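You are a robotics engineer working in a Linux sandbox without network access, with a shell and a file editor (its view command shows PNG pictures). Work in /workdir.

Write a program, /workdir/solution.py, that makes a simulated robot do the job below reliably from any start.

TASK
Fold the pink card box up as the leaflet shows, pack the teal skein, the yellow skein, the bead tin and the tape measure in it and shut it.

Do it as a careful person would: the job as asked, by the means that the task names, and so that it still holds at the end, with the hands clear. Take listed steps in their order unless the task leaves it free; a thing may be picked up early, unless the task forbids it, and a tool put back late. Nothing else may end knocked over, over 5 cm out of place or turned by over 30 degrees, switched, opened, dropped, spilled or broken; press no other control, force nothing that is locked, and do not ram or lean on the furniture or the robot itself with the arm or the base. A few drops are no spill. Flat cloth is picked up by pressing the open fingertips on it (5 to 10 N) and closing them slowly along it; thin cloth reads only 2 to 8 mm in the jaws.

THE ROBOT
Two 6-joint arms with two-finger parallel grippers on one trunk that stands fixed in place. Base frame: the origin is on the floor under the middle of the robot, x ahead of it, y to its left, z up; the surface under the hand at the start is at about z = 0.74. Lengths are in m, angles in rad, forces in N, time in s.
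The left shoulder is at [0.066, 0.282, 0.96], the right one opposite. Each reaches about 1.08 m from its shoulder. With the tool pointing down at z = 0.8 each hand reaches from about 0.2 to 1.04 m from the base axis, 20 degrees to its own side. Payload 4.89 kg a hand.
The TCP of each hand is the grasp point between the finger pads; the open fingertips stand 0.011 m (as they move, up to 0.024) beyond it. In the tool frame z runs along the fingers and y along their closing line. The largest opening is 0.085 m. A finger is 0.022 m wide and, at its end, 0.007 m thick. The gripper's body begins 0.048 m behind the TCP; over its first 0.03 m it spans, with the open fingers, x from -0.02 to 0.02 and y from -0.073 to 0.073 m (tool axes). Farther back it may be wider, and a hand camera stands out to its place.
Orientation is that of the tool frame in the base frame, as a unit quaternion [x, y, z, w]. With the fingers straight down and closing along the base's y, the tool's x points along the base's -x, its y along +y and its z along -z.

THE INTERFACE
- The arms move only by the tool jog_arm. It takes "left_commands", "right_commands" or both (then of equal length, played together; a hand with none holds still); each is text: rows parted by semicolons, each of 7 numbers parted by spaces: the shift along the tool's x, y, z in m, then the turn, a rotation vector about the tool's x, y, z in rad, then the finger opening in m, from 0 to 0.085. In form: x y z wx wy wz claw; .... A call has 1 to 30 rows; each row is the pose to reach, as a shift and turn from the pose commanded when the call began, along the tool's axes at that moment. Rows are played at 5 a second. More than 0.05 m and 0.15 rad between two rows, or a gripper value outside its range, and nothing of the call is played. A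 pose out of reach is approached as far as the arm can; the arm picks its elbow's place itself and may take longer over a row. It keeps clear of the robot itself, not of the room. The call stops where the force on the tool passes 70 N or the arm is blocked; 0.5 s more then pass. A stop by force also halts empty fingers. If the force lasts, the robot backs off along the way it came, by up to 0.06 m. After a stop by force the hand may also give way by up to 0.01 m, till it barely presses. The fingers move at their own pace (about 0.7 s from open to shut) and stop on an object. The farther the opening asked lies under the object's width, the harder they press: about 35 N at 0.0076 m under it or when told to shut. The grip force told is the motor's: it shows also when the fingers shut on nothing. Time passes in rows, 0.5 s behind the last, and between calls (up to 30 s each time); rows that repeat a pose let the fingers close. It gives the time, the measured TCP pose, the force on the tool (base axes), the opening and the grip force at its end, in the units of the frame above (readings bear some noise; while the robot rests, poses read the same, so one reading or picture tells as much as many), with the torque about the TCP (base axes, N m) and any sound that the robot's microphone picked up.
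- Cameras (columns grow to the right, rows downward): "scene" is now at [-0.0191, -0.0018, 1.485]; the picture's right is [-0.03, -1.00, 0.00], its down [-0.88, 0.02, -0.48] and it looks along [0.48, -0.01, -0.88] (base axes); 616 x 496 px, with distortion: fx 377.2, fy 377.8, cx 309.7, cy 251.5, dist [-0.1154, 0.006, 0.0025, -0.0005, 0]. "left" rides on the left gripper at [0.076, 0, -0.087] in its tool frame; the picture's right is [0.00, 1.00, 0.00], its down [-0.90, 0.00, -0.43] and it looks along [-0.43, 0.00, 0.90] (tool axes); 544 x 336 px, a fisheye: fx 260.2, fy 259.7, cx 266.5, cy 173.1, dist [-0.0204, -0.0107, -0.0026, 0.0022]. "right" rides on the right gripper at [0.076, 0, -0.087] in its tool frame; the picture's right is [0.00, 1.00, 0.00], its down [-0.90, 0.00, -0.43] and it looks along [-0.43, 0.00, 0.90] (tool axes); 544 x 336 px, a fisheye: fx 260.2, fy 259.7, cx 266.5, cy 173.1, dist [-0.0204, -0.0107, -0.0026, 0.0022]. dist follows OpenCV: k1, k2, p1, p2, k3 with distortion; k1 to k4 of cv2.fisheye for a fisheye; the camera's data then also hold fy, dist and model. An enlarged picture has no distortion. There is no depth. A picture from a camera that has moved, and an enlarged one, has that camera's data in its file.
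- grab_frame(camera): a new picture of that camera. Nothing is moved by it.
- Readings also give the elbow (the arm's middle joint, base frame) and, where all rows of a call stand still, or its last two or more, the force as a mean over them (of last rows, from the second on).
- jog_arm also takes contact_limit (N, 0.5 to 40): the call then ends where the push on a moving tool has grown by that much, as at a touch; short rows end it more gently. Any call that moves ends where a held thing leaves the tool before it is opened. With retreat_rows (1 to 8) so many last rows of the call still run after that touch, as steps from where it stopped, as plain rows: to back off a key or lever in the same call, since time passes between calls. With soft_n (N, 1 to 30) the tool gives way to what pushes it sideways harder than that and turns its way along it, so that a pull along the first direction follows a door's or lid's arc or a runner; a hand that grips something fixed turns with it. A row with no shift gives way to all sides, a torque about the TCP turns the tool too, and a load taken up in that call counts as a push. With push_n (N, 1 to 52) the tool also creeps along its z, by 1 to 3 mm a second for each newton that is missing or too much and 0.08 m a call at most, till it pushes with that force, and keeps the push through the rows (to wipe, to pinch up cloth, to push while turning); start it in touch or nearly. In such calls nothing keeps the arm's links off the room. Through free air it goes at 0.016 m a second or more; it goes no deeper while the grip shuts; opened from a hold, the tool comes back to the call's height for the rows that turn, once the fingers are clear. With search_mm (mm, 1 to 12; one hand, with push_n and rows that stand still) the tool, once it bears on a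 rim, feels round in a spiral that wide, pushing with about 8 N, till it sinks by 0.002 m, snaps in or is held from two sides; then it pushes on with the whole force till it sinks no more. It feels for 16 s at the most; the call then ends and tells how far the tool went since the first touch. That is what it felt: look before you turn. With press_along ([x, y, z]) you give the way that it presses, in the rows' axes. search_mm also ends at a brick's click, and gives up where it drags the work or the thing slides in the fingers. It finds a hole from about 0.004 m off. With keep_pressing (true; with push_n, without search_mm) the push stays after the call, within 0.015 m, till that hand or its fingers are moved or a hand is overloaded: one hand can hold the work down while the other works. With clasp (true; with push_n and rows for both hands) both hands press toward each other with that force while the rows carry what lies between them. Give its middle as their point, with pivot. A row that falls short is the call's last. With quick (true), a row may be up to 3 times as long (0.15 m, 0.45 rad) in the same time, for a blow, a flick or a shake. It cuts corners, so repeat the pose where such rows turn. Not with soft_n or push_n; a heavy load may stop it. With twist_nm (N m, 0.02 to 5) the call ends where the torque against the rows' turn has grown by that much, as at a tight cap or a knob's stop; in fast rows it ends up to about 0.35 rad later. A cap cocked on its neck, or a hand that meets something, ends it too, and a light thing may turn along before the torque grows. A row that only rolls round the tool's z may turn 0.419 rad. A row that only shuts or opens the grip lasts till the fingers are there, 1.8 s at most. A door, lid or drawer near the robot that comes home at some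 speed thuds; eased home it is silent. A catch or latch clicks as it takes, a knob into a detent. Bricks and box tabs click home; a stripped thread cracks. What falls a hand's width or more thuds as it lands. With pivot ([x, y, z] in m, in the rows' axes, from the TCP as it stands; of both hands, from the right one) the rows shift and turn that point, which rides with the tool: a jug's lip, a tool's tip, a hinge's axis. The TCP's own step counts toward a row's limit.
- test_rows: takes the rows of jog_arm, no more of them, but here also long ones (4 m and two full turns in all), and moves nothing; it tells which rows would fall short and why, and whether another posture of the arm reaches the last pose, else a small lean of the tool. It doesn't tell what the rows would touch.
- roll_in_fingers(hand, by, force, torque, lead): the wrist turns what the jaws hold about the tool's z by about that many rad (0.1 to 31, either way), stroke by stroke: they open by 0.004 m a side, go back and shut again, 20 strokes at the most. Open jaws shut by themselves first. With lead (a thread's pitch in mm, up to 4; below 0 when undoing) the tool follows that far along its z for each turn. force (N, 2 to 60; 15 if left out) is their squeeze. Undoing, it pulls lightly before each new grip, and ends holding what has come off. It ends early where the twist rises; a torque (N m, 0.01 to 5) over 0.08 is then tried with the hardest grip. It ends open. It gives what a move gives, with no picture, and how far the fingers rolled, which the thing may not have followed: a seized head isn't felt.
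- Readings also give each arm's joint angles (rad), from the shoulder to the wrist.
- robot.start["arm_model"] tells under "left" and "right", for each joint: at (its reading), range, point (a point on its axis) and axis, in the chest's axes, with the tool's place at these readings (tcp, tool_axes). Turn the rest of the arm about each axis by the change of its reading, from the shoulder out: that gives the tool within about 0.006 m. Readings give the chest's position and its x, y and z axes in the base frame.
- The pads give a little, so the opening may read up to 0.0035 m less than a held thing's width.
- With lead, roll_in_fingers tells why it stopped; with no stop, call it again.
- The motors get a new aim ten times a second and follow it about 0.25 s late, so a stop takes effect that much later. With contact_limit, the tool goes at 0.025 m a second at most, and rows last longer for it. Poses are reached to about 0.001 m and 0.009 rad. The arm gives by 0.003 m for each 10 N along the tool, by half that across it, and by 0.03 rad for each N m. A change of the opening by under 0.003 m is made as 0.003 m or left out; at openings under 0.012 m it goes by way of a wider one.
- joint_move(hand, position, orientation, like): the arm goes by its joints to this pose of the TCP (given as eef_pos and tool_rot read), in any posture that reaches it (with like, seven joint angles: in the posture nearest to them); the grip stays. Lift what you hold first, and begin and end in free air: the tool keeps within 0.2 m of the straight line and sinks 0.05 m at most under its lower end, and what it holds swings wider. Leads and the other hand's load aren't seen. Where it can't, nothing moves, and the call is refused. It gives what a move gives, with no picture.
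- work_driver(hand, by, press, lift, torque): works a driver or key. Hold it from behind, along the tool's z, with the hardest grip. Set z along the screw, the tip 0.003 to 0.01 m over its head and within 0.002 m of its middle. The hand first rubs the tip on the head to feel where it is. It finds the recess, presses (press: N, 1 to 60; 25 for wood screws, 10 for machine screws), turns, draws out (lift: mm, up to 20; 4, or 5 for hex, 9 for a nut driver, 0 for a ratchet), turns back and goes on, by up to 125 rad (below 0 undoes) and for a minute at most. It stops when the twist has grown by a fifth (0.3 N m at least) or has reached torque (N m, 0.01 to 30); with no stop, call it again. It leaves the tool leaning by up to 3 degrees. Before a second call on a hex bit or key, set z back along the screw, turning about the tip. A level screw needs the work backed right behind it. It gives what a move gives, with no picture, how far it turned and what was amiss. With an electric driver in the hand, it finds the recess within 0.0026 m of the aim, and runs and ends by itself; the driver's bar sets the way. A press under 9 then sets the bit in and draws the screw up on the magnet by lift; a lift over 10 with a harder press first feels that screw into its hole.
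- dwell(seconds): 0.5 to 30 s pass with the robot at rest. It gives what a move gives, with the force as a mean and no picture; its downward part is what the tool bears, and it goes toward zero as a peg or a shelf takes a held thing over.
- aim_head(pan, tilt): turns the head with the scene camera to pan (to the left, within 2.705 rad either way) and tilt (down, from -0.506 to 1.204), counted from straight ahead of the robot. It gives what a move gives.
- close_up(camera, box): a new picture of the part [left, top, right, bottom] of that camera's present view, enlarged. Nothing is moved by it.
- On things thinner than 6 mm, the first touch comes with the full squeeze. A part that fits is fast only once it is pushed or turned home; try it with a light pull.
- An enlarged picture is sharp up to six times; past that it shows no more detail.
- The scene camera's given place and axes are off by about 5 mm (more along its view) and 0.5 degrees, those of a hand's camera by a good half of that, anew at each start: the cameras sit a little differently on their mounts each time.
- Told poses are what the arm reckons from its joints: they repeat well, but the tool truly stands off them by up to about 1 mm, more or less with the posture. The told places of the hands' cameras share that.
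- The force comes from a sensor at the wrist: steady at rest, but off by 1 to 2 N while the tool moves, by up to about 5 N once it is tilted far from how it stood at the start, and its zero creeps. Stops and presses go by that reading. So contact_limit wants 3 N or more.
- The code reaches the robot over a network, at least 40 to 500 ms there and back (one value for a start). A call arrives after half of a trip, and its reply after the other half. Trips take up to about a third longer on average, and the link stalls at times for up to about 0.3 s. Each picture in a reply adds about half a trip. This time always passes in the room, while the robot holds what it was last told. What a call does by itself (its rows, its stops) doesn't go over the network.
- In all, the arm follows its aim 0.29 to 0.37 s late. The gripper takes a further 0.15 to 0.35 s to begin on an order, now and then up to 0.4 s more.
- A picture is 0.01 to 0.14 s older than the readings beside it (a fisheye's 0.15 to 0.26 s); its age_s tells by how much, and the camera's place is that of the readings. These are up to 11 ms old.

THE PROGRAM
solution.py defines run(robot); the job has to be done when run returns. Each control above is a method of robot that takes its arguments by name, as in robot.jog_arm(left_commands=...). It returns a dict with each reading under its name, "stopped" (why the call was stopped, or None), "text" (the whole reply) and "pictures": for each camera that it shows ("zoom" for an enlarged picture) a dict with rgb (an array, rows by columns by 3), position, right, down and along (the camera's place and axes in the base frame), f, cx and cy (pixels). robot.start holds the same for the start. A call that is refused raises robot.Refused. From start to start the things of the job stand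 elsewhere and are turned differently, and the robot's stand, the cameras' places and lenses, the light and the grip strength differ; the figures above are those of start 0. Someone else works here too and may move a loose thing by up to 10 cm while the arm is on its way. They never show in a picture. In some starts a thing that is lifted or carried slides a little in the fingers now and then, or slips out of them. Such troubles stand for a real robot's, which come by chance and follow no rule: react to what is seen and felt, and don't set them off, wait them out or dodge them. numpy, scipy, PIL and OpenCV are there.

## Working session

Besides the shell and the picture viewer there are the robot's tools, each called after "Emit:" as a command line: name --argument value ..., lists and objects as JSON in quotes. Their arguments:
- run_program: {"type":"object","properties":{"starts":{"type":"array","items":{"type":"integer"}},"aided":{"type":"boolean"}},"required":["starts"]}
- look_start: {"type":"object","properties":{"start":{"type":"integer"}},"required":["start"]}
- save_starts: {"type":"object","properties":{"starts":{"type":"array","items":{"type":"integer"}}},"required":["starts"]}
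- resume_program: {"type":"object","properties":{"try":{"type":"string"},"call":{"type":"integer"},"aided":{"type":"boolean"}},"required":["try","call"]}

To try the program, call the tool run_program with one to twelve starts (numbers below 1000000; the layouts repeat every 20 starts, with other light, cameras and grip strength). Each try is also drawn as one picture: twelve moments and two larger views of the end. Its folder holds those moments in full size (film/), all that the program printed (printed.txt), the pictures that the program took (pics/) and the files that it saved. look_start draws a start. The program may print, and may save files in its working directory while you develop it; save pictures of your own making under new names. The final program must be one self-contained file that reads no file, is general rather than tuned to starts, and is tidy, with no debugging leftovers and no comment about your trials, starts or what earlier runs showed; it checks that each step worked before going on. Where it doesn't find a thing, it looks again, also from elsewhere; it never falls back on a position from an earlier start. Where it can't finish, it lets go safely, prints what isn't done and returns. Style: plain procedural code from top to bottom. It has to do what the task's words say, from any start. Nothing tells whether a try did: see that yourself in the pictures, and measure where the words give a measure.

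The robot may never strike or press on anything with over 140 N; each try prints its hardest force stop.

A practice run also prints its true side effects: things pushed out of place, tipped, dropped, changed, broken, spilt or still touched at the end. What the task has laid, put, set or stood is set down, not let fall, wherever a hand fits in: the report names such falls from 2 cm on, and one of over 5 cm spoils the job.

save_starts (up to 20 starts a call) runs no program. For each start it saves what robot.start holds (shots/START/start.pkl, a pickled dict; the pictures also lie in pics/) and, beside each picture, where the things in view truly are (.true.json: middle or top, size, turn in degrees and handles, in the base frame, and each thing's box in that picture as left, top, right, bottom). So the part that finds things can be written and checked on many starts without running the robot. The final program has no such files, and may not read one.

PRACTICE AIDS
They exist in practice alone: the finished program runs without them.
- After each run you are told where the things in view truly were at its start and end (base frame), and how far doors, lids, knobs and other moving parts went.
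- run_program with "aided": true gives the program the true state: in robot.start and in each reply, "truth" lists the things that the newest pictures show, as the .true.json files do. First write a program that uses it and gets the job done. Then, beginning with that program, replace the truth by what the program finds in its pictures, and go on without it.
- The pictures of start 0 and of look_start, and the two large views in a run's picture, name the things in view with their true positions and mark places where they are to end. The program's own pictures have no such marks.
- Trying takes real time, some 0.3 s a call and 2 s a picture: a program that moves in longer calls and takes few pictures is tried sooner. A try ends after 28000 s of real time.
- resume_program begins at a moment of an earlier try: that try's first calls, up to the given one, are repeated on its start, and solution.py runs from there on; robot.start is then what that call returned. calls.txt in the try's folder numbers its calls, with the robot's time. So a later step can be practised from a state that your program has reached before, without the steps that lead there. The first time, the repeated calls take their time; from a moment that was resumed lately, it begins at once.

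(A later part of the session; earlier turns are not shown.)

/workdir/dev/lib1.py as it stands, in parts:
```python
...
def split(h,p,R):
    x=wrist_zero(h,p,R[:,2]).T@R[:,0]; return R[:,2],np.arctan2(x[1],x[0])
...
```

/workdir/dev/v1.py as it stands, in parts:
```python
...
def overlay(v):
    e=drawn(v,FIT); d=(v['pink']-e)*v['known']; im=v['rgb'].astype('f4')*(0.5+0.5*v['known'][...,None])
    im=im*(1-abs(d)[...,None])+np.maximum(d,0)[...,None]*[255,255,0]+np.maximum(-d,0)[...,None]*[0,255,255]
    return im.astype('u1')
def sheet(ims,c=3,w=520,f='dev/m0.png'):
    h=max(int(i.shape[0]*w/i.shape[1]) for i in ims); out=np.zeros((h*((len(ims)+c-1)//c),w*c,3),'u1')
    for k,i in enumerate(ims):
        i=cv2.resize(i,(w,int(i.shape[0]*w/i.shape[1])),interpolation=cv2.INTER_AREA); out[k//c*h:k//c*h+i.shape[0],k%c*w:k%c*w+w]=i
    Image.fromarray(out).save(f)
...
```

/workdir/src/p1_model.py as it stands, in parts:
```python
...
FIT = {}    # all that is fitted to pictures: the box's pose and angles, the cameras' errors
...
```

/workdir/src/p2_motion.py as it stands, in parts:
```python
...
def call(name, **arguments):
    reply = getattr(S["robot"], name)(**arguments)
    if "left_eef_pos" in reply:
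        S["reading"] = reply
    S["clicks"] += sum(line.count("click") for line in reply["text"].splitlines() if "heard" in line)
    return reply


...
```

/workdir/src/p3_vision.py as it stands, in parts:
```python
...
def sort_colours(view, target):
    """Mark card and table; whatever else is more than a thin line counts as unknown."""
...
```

View /workdir/dev/m0.png

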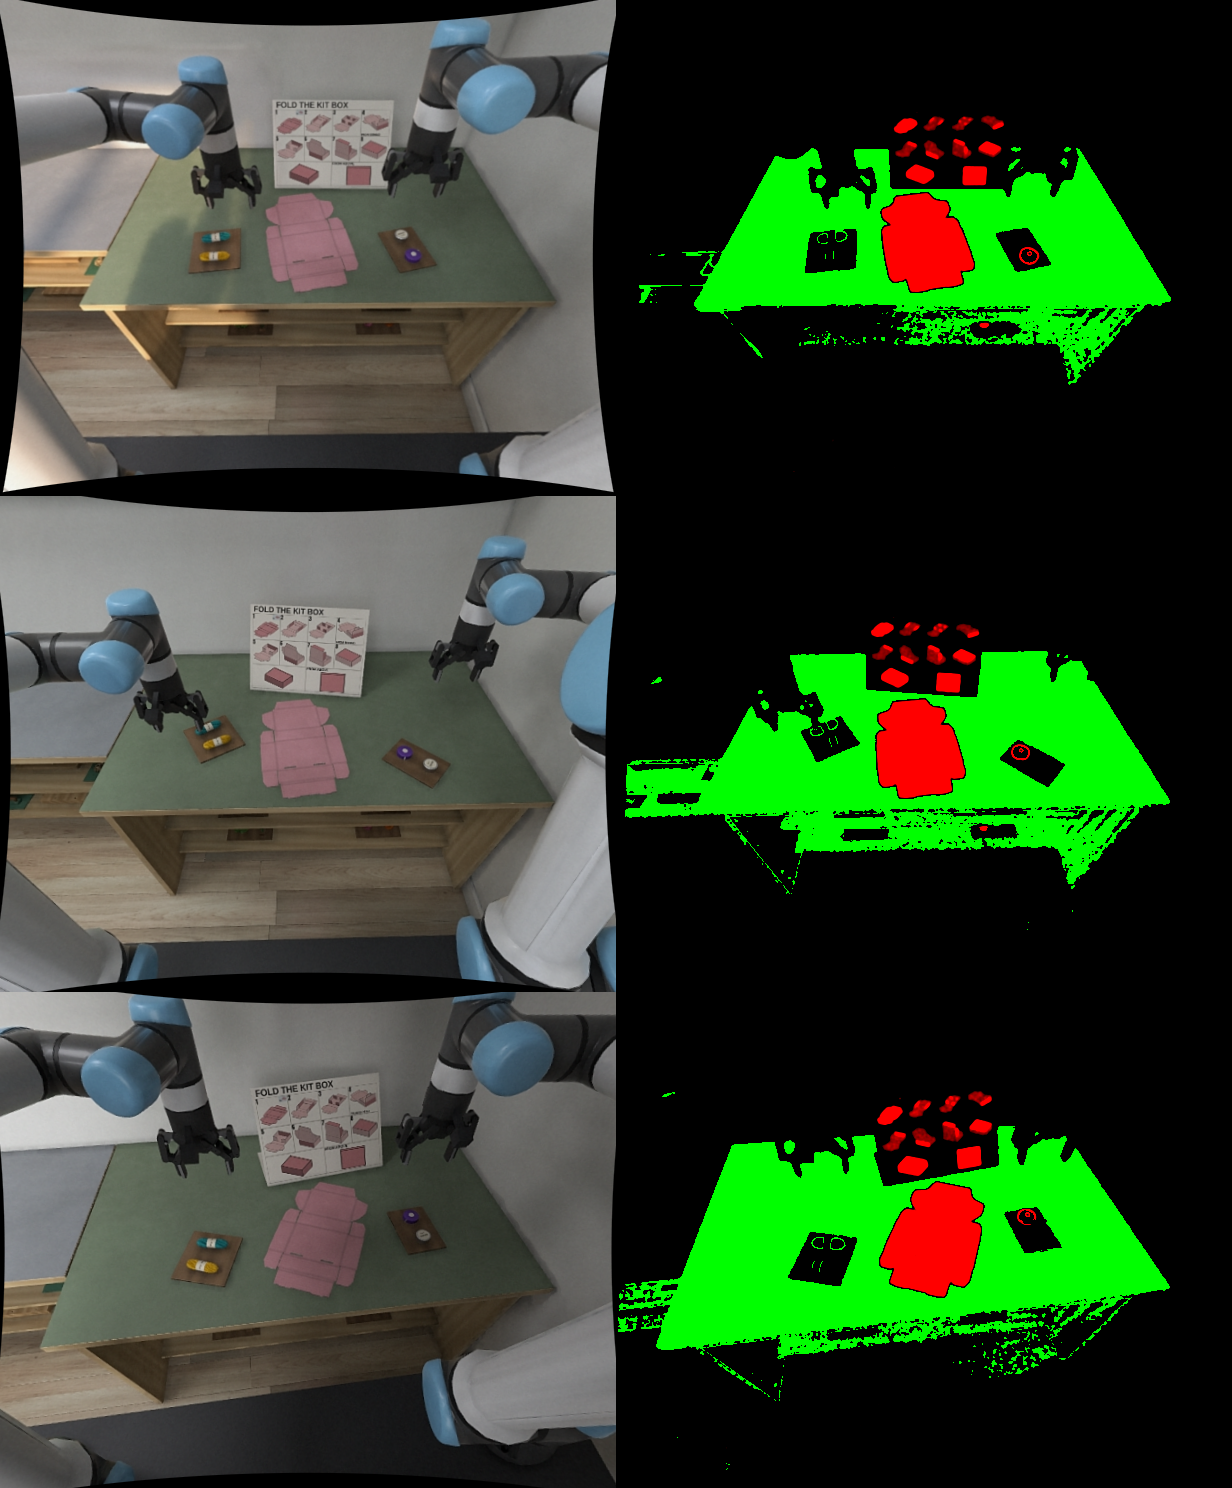

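```bash
cd /workdir; sed -i 's/view\["table"\] = .*/view["table"] = (magenta + warm \/ 4 < -0.055) \& (magenta > -0.25) \& usual \& (bright < 245)/' src/p3_vision.py; python3 dev/v2.py | cut -c1-200; dev/mk
```

```text
0 e195 ends[-610  650] pose [403  37 -85] sides [-16  95] | tray n9 [410 -30 -90] [ 20  16  16 -21] | lid n8 [360   0 -90] [ 25  20  20 -25] | shut n4 [400   0 -90] [ 25  98 100 -15] 2.7
1 e195 ends[-590  650] pose [366  45 -70] sides [107  56] | tray n12 [420  10 -85] [ 25  25  60 -30] | lid n6 [380   0 -90] [ 29  25  25 -16] | shut n0   2.4
2 e510 ends[-650  630] pose [724 -11 -79] sides [48 66] | tray n9 [720 -70 -95] [ 10  -5   5 -15] | lid n37 [550 -80 -90] [  10    5   43 -140] | shut n10 [ 590 -140  -90] [ 12  25  86 -20] 2.9
3 e205 ends[-650  630] pose [ 365  -23 -104] sides [-5 32] | tray n16 [430 -20 -90] [ 15  -5   5 -40] | lid n10 [410 -90 -85] [ 22   5  11 -11] | shut n0   3.0
4 e295 ends[-650  580] pose [ 496  -88 -114] sides [21 66] | tray n7 [510 -80 -90] [ 15  -5  -5 -50] | lid n6 [460 -80 -95] [20 20 25 -5] | shut n9 [500 -40 -90] [30 -5 -5 -5] 5.3
5 e305 ends[-575  650] pose [442  72 113] sides [ 69 116] | tray n73 [510   0 -90] [   5    5   20 -570] | lid n7 [440   0 -90] [ 30   5   5 -40] | shut n0   4.2
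6 e305 ends[-595  650] pose [533  65 -96] sides [32 25] | tray n15 [520  80 -85] [14 -5 -5 -5] | lid n29 [360  60 -90] [ 25   5  14 -11] | shut n10 [400   0 -90] [ 25  30  98 -15] 3.1
7 e345 ends[-635  650] pose [ 600   65 -132] sides [ 88 140] | tray n20 [560  10 -90] [  18   -5   -5 -110] | lid n34 [430   0 -90] [ 28   5  18 -26] | shut n0   2.8
8 e300 ends[-650  565] pose [576 -74  74] sides [38 66] | tray n66 [520 -20 -90] [  25   21   81 -610] | lid n0   | shut n0   2.4
9 e250 ends[-585  650] pose [ 435   75 -102] sides [16 10] | tray n7 [470  80 -85] [ 14  18  30 -18] | lid n14 [410  10 -90] [ 30  18  18 -20] | shut n0   2.7
10 e495 ends[-650  610] pose [694   4 -83] sides [33 82] | tray n8 [700 -30 -95] [10 -5 -5 -5] | lid n51 [540 -70 -90] [  15    5   20 -134] | shut n6 [ 570 -100  -90] [ 15  70 100 -15] 3.2
11 e355 ends[-650  580] pose [ 578 -109 -114] sides [50 82] | tray n11 [570 -80 -90] [ 20  20  25 -50] | lid n11 [510 -30 -90] [ 27  20  20 -25] | shut n0   2.6
12 e195 ends[-585  650] pose [353  93 -74] sides [38 82] | tray n14 [420  50 -90] [ 25  35  35 -40] | lid n0   | shut n0   2.1
13 e250 ends[-650  605] pose [472 -76 -76] sides [23 52] | tray n4 [480 -80 -90] [ 27  50  50 -10] | lid n0   | shut n0   1.9
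14 e250 ends[-585  650] pose [529 110 128] sides [110  11] | tray n49 [470   0 270] [  25   21   29 -510] | lid n3 [440   0 270] [ 25  40  40 -10] | shut n0   4.0
15 e495 ends[-565  650] pose [742  73 -59] sides [-7 85] | tray n13 [700  40 -90] [ 10  -7  -7 -70] | lid n40 [550  90 -90] [  16   -5   10 -142] | shut n3 [570 100 -90] [15 40 50 -5] 4.5
16 e195 ends[-650  585] pose [465 -68 -19] sides [183  70] | tray n26 [420 -40 -90] [  25   15   15 -230] | lid n9 [370   0 -90] [ 25  25  25 -25] | shut n3 [400   0 -90] [25 90 91 -5] 4.4
17 e200 ends[-650  610] pose [ 362  -62 -125] sides [79 92] | tray n17 [410 -10 -90] [ 15   5   5 -90] | lid n6 [360   0 -90] [ 30  25  25 -25] | shut n4 [400   0 -90] [ 25  90  92 -15] 3.2
18 e255 ends[-585  650] pose [ 469   93 -114] sides [ 1 40] | tray n8 [490  70 -95] [ 25  40  40 -50] | lid n12 [450   0 -90] [29 30 40 -5] | shut n0   2.8
19 e200 ends[-590  650] pose [426  20 -75] sides [12 41] | tray n7 [420  10 -90] [ 21   5   5 -10] | lid n6 [370   0 -90] [ 30  25  25 -22] | shut n3 [400   0 -90] [ 25 105 108  -5] 3.6
```

Emit:
run_program --starts '[8,15]' --aided true

```text
start 8: the program crashed; ended at 320 s after 132 calls; force stops 0; side effects: none; picture: runs/039_start8/film.png
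truly, at the start (base frame, m): pink card box middle [0.573, -0.075, 0.741], turned 73.0 degrees; skein middle [0.529, 0.285, 0.757], turned -118.0 degrees; pink card box inside top [0.571, -0.074, 0.743], turned 73.0 degrees; skein middle [0.596, 0.241, 0.757], turned -127.0 degrees; bead tin middle [0.39, -0.357, 0.756], turned 118.0 degrees; tape measure middle [0.467, -0.328, 0.754], turned 140.0 degrees; notions board middle [0.429, -0.343, 0.743], turned 110.0 degrees; pink card box left side middle [0.543, -0.176, 0.741], turned to -0.0 degrees (shut 90.0, open 0.0); pink card box left front ear middle [0.627, -0.201, 0.741], turned to -0.0 degrees (shut 90.0, open 0.0); skein board middle [0.563, 0.263, 0.743], turned -123.0 degrees; pink card box left back ear middle [0.461, -0.152, 0.741], turned to 0.0 degrees (shut 90.0, open 0.0); pink card box front wall middle [0.655, -0.099, 0.741], turned to -0.0 degrees (shut 90.0, open 0.0); pink card box wall top middle [0.681, -0.107, 0.741], turned to -0.0 degrees (shut 90.0, open 0.0); pink card box inner wall middle [0.707, -0.115, 0.741], turned to 0.0 degrees (shut 90.0, open 0.0); pink card box left lid wing middle [0.384, -0.117, 0.741], turned to 0.0 degrees (shut 90.0, open 0.0); pink card box back wall middle [0.491, -0.05, 0.741], turned to -0.0 degrees (shut 90.0, open 0.0)
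truly, at the end (base frame, m): pink card box middle [0.558, -0.029, 0.742], turned -90.0 degrees; skein middle [0.529, 0.285, 0.757], turned -118.0 degrees; pink card box inside top [0.56, -0.029, 0.743], turned -90.0 degrees; skein middle [0.596, 0.241, 0.757], turned -127.0 degrees; bead tin middle [0.386, -0.358, 0.756], turned 120.0 degrees; tape measure middle [0.461, -0.325, 0.754], turned 142.0 degrees; pink card box inner wall middle [0.44, -0.029, 0.766], turned to 82.8 degrees (shut 90.0, open 0.0); pink card box left back ear middle [0.62, 0.033, 0.772], turned to 80.9 degrees (shut 90.0, open 0.0); pink card box left side middle [0.558, 0.059, 0.765], turned to 75.1 degrees (shut 90.0, open 0.0); pink card box wall top middle [0.445, -0.029, 0.742], turned to 1.4 degrees (shut 90.0, open 0.0); pink card box left front ear middle [0.495, 0.031, 0.772], turned to 79.8 degrees (shut 90.0, open 0.0); pink card box right back ear middle [0.621, -0.09, 0.771], turned to 79.9 degrees (shut 90.0, open 0.0); pink card box back wall middle [0.644, -0.029, 0.742], turned to -0.0 degrees (shut 90.0, open 0.0); pink card box front wall middle [0.472, -0.029, 0.742], turned to 0.6 degrees (shut 90.0, open 0.0); pink card box right front ear middle [0.495, -0.089, 0.772], turned to 79.6 degrees (shut 90.0, open 0.0); pink card box right side middle [0.559, -0.117, 0.765], turned to 75.6 degrees (shut 90.0, open 0.0)
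truly, parts that move: pink card box left side turns from 90 (shut) to 0 (open) degrees: -0 at the start, -0 to 135.4 on the way, 75.1 at the end; pink card box left front ear turns from 90 (shut) to 0 (open) degrees: -0 at the start, -2.1 to 138.3 on the way, 79.8 at the end; pink card box left back ear turns from 90 (shut) to 0 (open) degrees: 0 at the start, -2.1 to 140.1 on the way, 80.9 at the end; pink card box front wall turns from 90 (shut) to 0 (open) degrees: -0 at the start, -0 to 2 on the way, 0.6 at the end; pink card box wall top turns from 90 (shut) to 0 (open) degrees: -0 at the start, -0 to 12.2 on the way, 1.4 at the end; pink card box inner wall turns from 90 (shut) to 0 (open) degrees: 0 at the start, 0 to 143 on the way, 82.8 at the end; pink card box left lid wing turns from 90 (shut) to 0 (open) degrees: 0 at the start, 0 to 0.2 on the way, 0.2 at the end; pink card box back wall turns from 90 (shut) to 0 (open) degrees: -0 at the start, -0.1 to 0.2 on the way, -0 at the end
[0] call 0 t=0 finding the box
    21 survey (573.5 -74.6 74.0) err(0.5 0.4 1.0) z 739.2 edge 300
[1] call 21 t=54 folding up one side
    40 look (573.0 -76.3 74.1) err(1.0 -0.3 0.1) rs 77/78
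[2] call 40 t=100 folding up the other side
    plan tray 65 (530.0 -20.0 -90.0) (26.9 22.4 71.6 -610.0)
    plan tray 53 (560.0 -30.0 -90.0) (25.0 5.0 14.1 -610.0)
    54 look (559.3 -29.4 -89.6) err(0.3 -0.4 0.4) rs 75/76
    73 look (558.8 -29.5 -89.5) err(-0.2 0.5 0.5) ls 78/78
[3] call 73 t=186 folding in the left ears
    93 look (558.2 -29.8 -89.6) err(0.2 0.2 0.4) lfe 79/80 lbe 80/81 ls 75/75
[4] call 93 t=230 folding in the right ears
    113 look (556.5 -28.7 -89.6) err(-0.5 0.3 0.4) rfe 80/80 rbe 79/80 rs 74/76
[5] call 113 t=276 creasing the inner wall
    132 look (558.6 -27.8 -88.9) err(0.6 1.2 1.1) inner 83/83
Traceback (most recent call last):
  File "solution.py", line 936, in run
    attempt(*job)
    ~~~~~~~^^^^^^
  File "solution.py", line 984, in attempt
    ok=_attempt(*job)
  File "solution.py", line 929, in attempt
    step(*arguments)
    ~~~~^^^^^^^^^^^^
  File "solution.py", line 805, in crease_inner_wall
    fold("inner", side, (-10 * side, 15, 90 + 60 * side, 22, 30), (0, -113), 270,
    ~~~~^^^^^^^^^^^^^^^^^^^^^^^^^^^^^^^^^^^^^^^^^^^^^^^^^^^^^^^^^^^^^^^^^^^^^^^^^
  File "solution.py", line 744, in fold
    look(panel)
    ~~~~^^^^^^^
  File "solution.py", line 969, in look
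    try: _look(*folded,loose=loose)
         ~~~~~^^^^^^^^^^^^^^^^^^^^^
  File "solution.py", line 500, in look
    check_match(views)
    ~~~~~~~~~~~^^^^^^^
  File "solution.py", line 464, in check_match
    raise Failed("the box does not look as it should")
<run_path>.Failed: the box does not look as it should

start 15: the program crashed; ended at 317 s after 136 calls; force stops 0; side effects: none; picture: runs/039_start15/film.png
truly, at the start (base frame, m): pink card box middle [0.748, 0.062, 0.741], turned -59.0 degrees; skein middle [0.58, 0.311, 0.757], turned -102.0 degrees; pink card box inside top [0.749, 0.063, 0.743], turned -59.0 degrees; skein middle [0.656, 0.288, 0.757], turned -111.0 degrees; bead tin middle [0.738, -0.287, 0.756], turned -100.0 degrees; tape measure middle [0.659, -0.264, 0.754], turned -78.0 degrees; notions board middle [0.698, -0.274, 0.743], turned -108.0 degrees; skein board middle [0.618, 0.3, 0.743], turned -107.0 degrees; pink card box left front ear middle [0.618, 0.107, 0.741], turned to -0.0 degrees (shut 90.0, open 0.0); pink card box left side middle [0.693, 0.152, 0.741], turned to -0.0 degrees (shut 90.0, open 0.0); pink card box right front ear middle [0.728, -0.074, 0.741], turned to -0.0 degrees (shut 90.0, open 0.0); pink card box left back ear middle [0.766, 0.196, 0.741], turned to 0.0 degrees (shut 90.0, open 0.0); pink card box wall top middle [0.651, 0.003, 0.741], turned to -0.0 degrees (shut 90.0, open 0.0); pink card box inner wall middle [0.628, -0.011, 0.741], turned to 0.0 degrees (shut 90.0, open 0.0); pink card box front wall middle [0.674, 0.017, 0.741], turned to -0.0 degrees (shut 90.0, open 0.0); pink card box right side middle [0.802, -0.029, 0.741], turned to -0.0 degrees (shut 90.0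, open 0.0)
truly, at the end (base frame, m): pink card box middle [0.711, 0.029, 0.742], turned -91.0 degrees; skein middle [0.58, 0.311, 0.757], turned -102.0 degrees; pink card box inside top [0.713, 0.029, 0.743], turned -91.0 degrees; skein middle [0.656, 0.288, 0.757], turned -111.0 degrees; bead tin middle [0.738, -0.287, 0.756], turned -100.0 degrees; tape measure middle [0.659, -0.264, 0.754], turned -78.0 degrees; pink card box right back ear middle [0.773, -0.033, 0.772], turned to 81.2 degrees (shut 90.0, open 0.0); pink card box inner wall middle [0.592, 0.03, 0.766], turned to 82.1 degrees (shut 90.0, open 0.0); pink card box left back ear middle [0.774, 0.091, 0.771], turned to 80.3 degrees (shut 90.0, open 0.0); pink card box back wall middle [0.797, 0.029, 0.742], turned to -0.0 degrees (shut 90.0, open 0.0); pink card box wall top middle [0.598, 0.03, 0.742], turned to 1.4 degrees (shut 90.0, open 0.0); pink card box right side middle [0.71, -0.059, 0.765], turned to 74.8 degrees (shut 90.0, open 0.0); pink card box left side middle [0.712, 0.117, 0.765], turned to 75.2 degrees (shut 90.0, open 0.0); pink card box front wall middle [0.625, 0.03, 0.742], turned to 0.5 degrees (shut 90.0, open 0.0); pink card box left front ear middle [0.649, 0.09, 0.772], turned to 80.7 degrees (shut 90.0, open 0.0); pink card box right front ear middle [0.648, -0.03, 0.772], turned to 80.5 degrees (shut 90.0, open 0.0)
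truly, parts that move: pink card box left front ear turns from 90 (shut) to 0 (open) degrees: -0 at the start, -4.6 to 138.9 on the way, 80.7 at the end; pink card box left side turns from 90 (shut) to 0 (open) degrees: -0 at the start, -0 to 136.7 on the way, 75.2 at the end; pink card box right front ear turns from 90 (shut) to 0 (open) degrees: -0 at the start, -2.8 to 138.5 on the way, 80.5 at the end; pink card box left back ear turns from 90 (shut) to 0 (open) degrees: 0 at the start, -4.6 to 139.7 on the way, 80.3 at the end; pink card box wall top turns from 90 (shut) to 0 (open) degrees: -0 at the start, -0.1 to 14.4 on the way, 1.4 at the end; pink card box inner wall turns from 90 (shut) to 0 (open) degrees: 0 at the start, 0 to 141.8 on the way, 82.1 at the end; pink card box front wall turns from 90 (shut) to 0 (open) degrees: -0 at the start, -0 to 2.2 on the way, 0.5 at the end; pink card box right side turns from 90 (shut) to 0 (open) degrees: -0 at the start, -0 to 135.8 on the way, 74.8 at the end
[0] call 0 t=0 finding the box
    21 survey (747.4 60.9 -59.1) err(-0.6 -1.1 -0.1) z 739.9 edge 500
[1] call 21 t=53 folding up one side
    40 look (746.3 62.8 -59.2) err(-0.7 -0.2 -0.2) rs 76/78
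[2] call 40 t=100 folding up the other side
    plan tray 18 (690.0 0.0 -90.0) (-5.0 -7.1 -7.1 -70.0)
    plan tray 13 (710.0 30.0 -90.0) (-5.0 -7.1 -7.1 -70.0)
    52 look (710.4 29.8 -90.6) err(-0.6 -0.2 -0.6) rs 74/76
    71 look (710.2 29.1 -90.8) err(-0.8 0.1 -0.8) ls 78/79
[3] call 71 t=173 folding in the left ears
    91 look (709.9 29.1 -90.6) err(-1.1 0.1 -0.6) lfe 80/81 lbe 78/80 ls 75/75
[4] call 91 t=218 folding in the right ears
    111 look (709.9 29.8 -90.7) err(-0.1 -0.2 -0.7) rfe 80/80 rbe 80/81 rs 74/75
[5] call 111 t=265 creasing the inner wall
    130 look (711.0 28.2 -91.1) err(-0.0 -0.8 -0.1) inner 86/82
[6] call 130 t=308 folding up the front wall
Traceback (most recent call last):
  File "solution.py", line 936, in run
    attempt(*job)
    ~~~~~~~^^^^^^
  File "solution.py", line 984, in attempt
    ok=_attempt(*job)
  File "solution.py", line 929, in attempt
    step(*arguments)
    ~~~~^^^^^^^^^^^^
  File "solution.py", line 815, in fold_front_wall
    fold("front", side, front_holder(side), (0, -61.5), 270, length=50, opening=36, push=94, least=35, edge=56.7)
    ~~~~^^^^^^^^^^^^^^^^^^^^^^^^^^^^^^^^^^^^^^^^^^^^^^^^^^^^^^^^^^^^^^^^^^^^^^^^^^^^^^^^^^^^^^^^^^^^^^^^^^^^^^^^^
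  File "solution.py", line 733, in fold
    hold_down(other, 33)
    ~~~~~~~~~^^^^^^^^^^^
  File "solution.py", line 692, in hold_down
    raise Failed("the holding hand found nothing to press on")
<run_path>.Failed: the holding hand found nothing to press on
```

```bash
cd /workdir; cat > dev/ov.py <<'E'
"""dev/ov.py RUNDIR call [call...] : overlays of saved looks"""
exec(open('dev/v2.py').read().split("if __name__=='__main__':\n  ims")[0])
def load(f):
    fit,V,T=pickle.load(open(f,'rb')); FIT.update(fit)
    for v in V: sort_colours(v,v['position']+[0,0,v['f']/v['scale']])
    return V,T
if __name__=='__main__':
    ims=[]
    for n in sys.argv[2:]:
        V,T=load(glob.glob(f'runs/{sys.argv[1]}*/look{int(n):03d}.pkl')[0]); ims+=[overlay(v) for v in V]
    sheet(ims,3,560)
E
python3 dev/ov.py 039_start8 132; tail -8 runs/039_start15/trace.txt; sed -n '/^40 look/,/^54 look/p' runs/039_start8/trace.txt
```

```text
125 fold:742 l(0.3 -155.8 34.4) F(-0.1 0.4 0.3) w36 | r(10.6 16.8 5.9) F(0.6 1.2 27.7) w31  
126 rise:312 l(0.2 -155.3 63.2) F(-0.5 0.5 -0.4) w36 | r(11.1 12.5 46.4) F(-0.5 0.3 -1.0) w29 stopped in row 4 (right hand): the held thing left the tool; 
127 rise:312 l(0.4 -156.3 82.9) F(-0.9 -0.0 -0.6) w36 | r(10.6 12.6 82.8) F(0.2 -0.6 -0.8) w29  
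130 look (711.0 28.2 -91.1) err(-0.0 -0.8 -0.1) inner 86/82
131 approach:599 l(0.2 -139.1 82.9) F(-0.4 -0.5 -0.5) w36 | r(1.6 29.3 81.8) F(0.2 -1.0 -0.3) w0  
134 look (712.0 28.5 -91.0) err(1.0 -0.5 0.0)
135 approach:601 l(-0.0 -139.3 83.1) F(-0.4 -0.2 -0.2) w36 | r(1.8 27.5 82.4) F(-0.4 -0.3 0.0) w0  
136 hold_down:690 l(-0.0 -139.4 83.1) F(0.1 0.2 -0.3) w36 | r(2.5 27.9 65.3) F(0.6 -0.4 0.4) w0  
40 look (573.0 -76.3 74.1) err(1.0 -0.3 0.1) rs 77/78
41 park:317 l(324.3 199.3 320.0) F(-0.5 -0.5 -0.9) w50 | r(-234.2 40.7 320.1) F(0.8 -0.3 -0.1) w50  
43 approach:599 l(324.2 199.3 320.0) F(-0.2 -0.5 -0.9) w50 | r(87.0 12.8 73.7) F(0.6 0.1 1.4) w35  
45 look (573.5 -77.6 73.8) err(1.5 -1.6 -0.2)
46 approach:601 l(324.1 202.0 320.0) F(-0.2 -0.4 -0.7) w50 | r(86.8 12.6 24.0) F(1.4 0.6 0.5) w35  
47 slide:655 l(324.1 202.0 319.9) F(-0.2 -0.4 -0.9) w50 | r(86.6 12.6 22.9) F(-0.1 0.2 -0.1) w3  
48 slide:658 l(324.1 201.9 320.0) F(-0.2 -0.3 -1.0) w50 | r(-16.0 -123.2 25.7) F(-1.3 -0.1 -0.7) w3  
49 slide:658 l(324.2 202.0 319.9) F(-0.2 -0.3 -0.6) w50 | r(-34.5 -16.7 25.1) F(-1.0 -0.6 -0.5) w3  
50 slide:658 l(324.2 202.0 319.9) F(-0.1 -0.1 -1.0) w50 | r(-37.5 -9.6 25.4) F(-1.0 -0.6 -0.5) w3  
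51 slide:660 l(-320.2 -89.9 319.9) F(0.3 0.2 -0.8) w50 | r(86.7 11.6 24.3) F(1.2 -0.1 -0.4) w36  
52 rise:312 l(-320.1 -89.9 319.9) F(0.1 0.4 -0.9) w50 | r(86.7 11.7 73.9) F(1.1 0.7 -0.9) w36  
54 look (559.3 -29.4 -89.6) err(0.3 -0.4 0.4) rs 75/76
```

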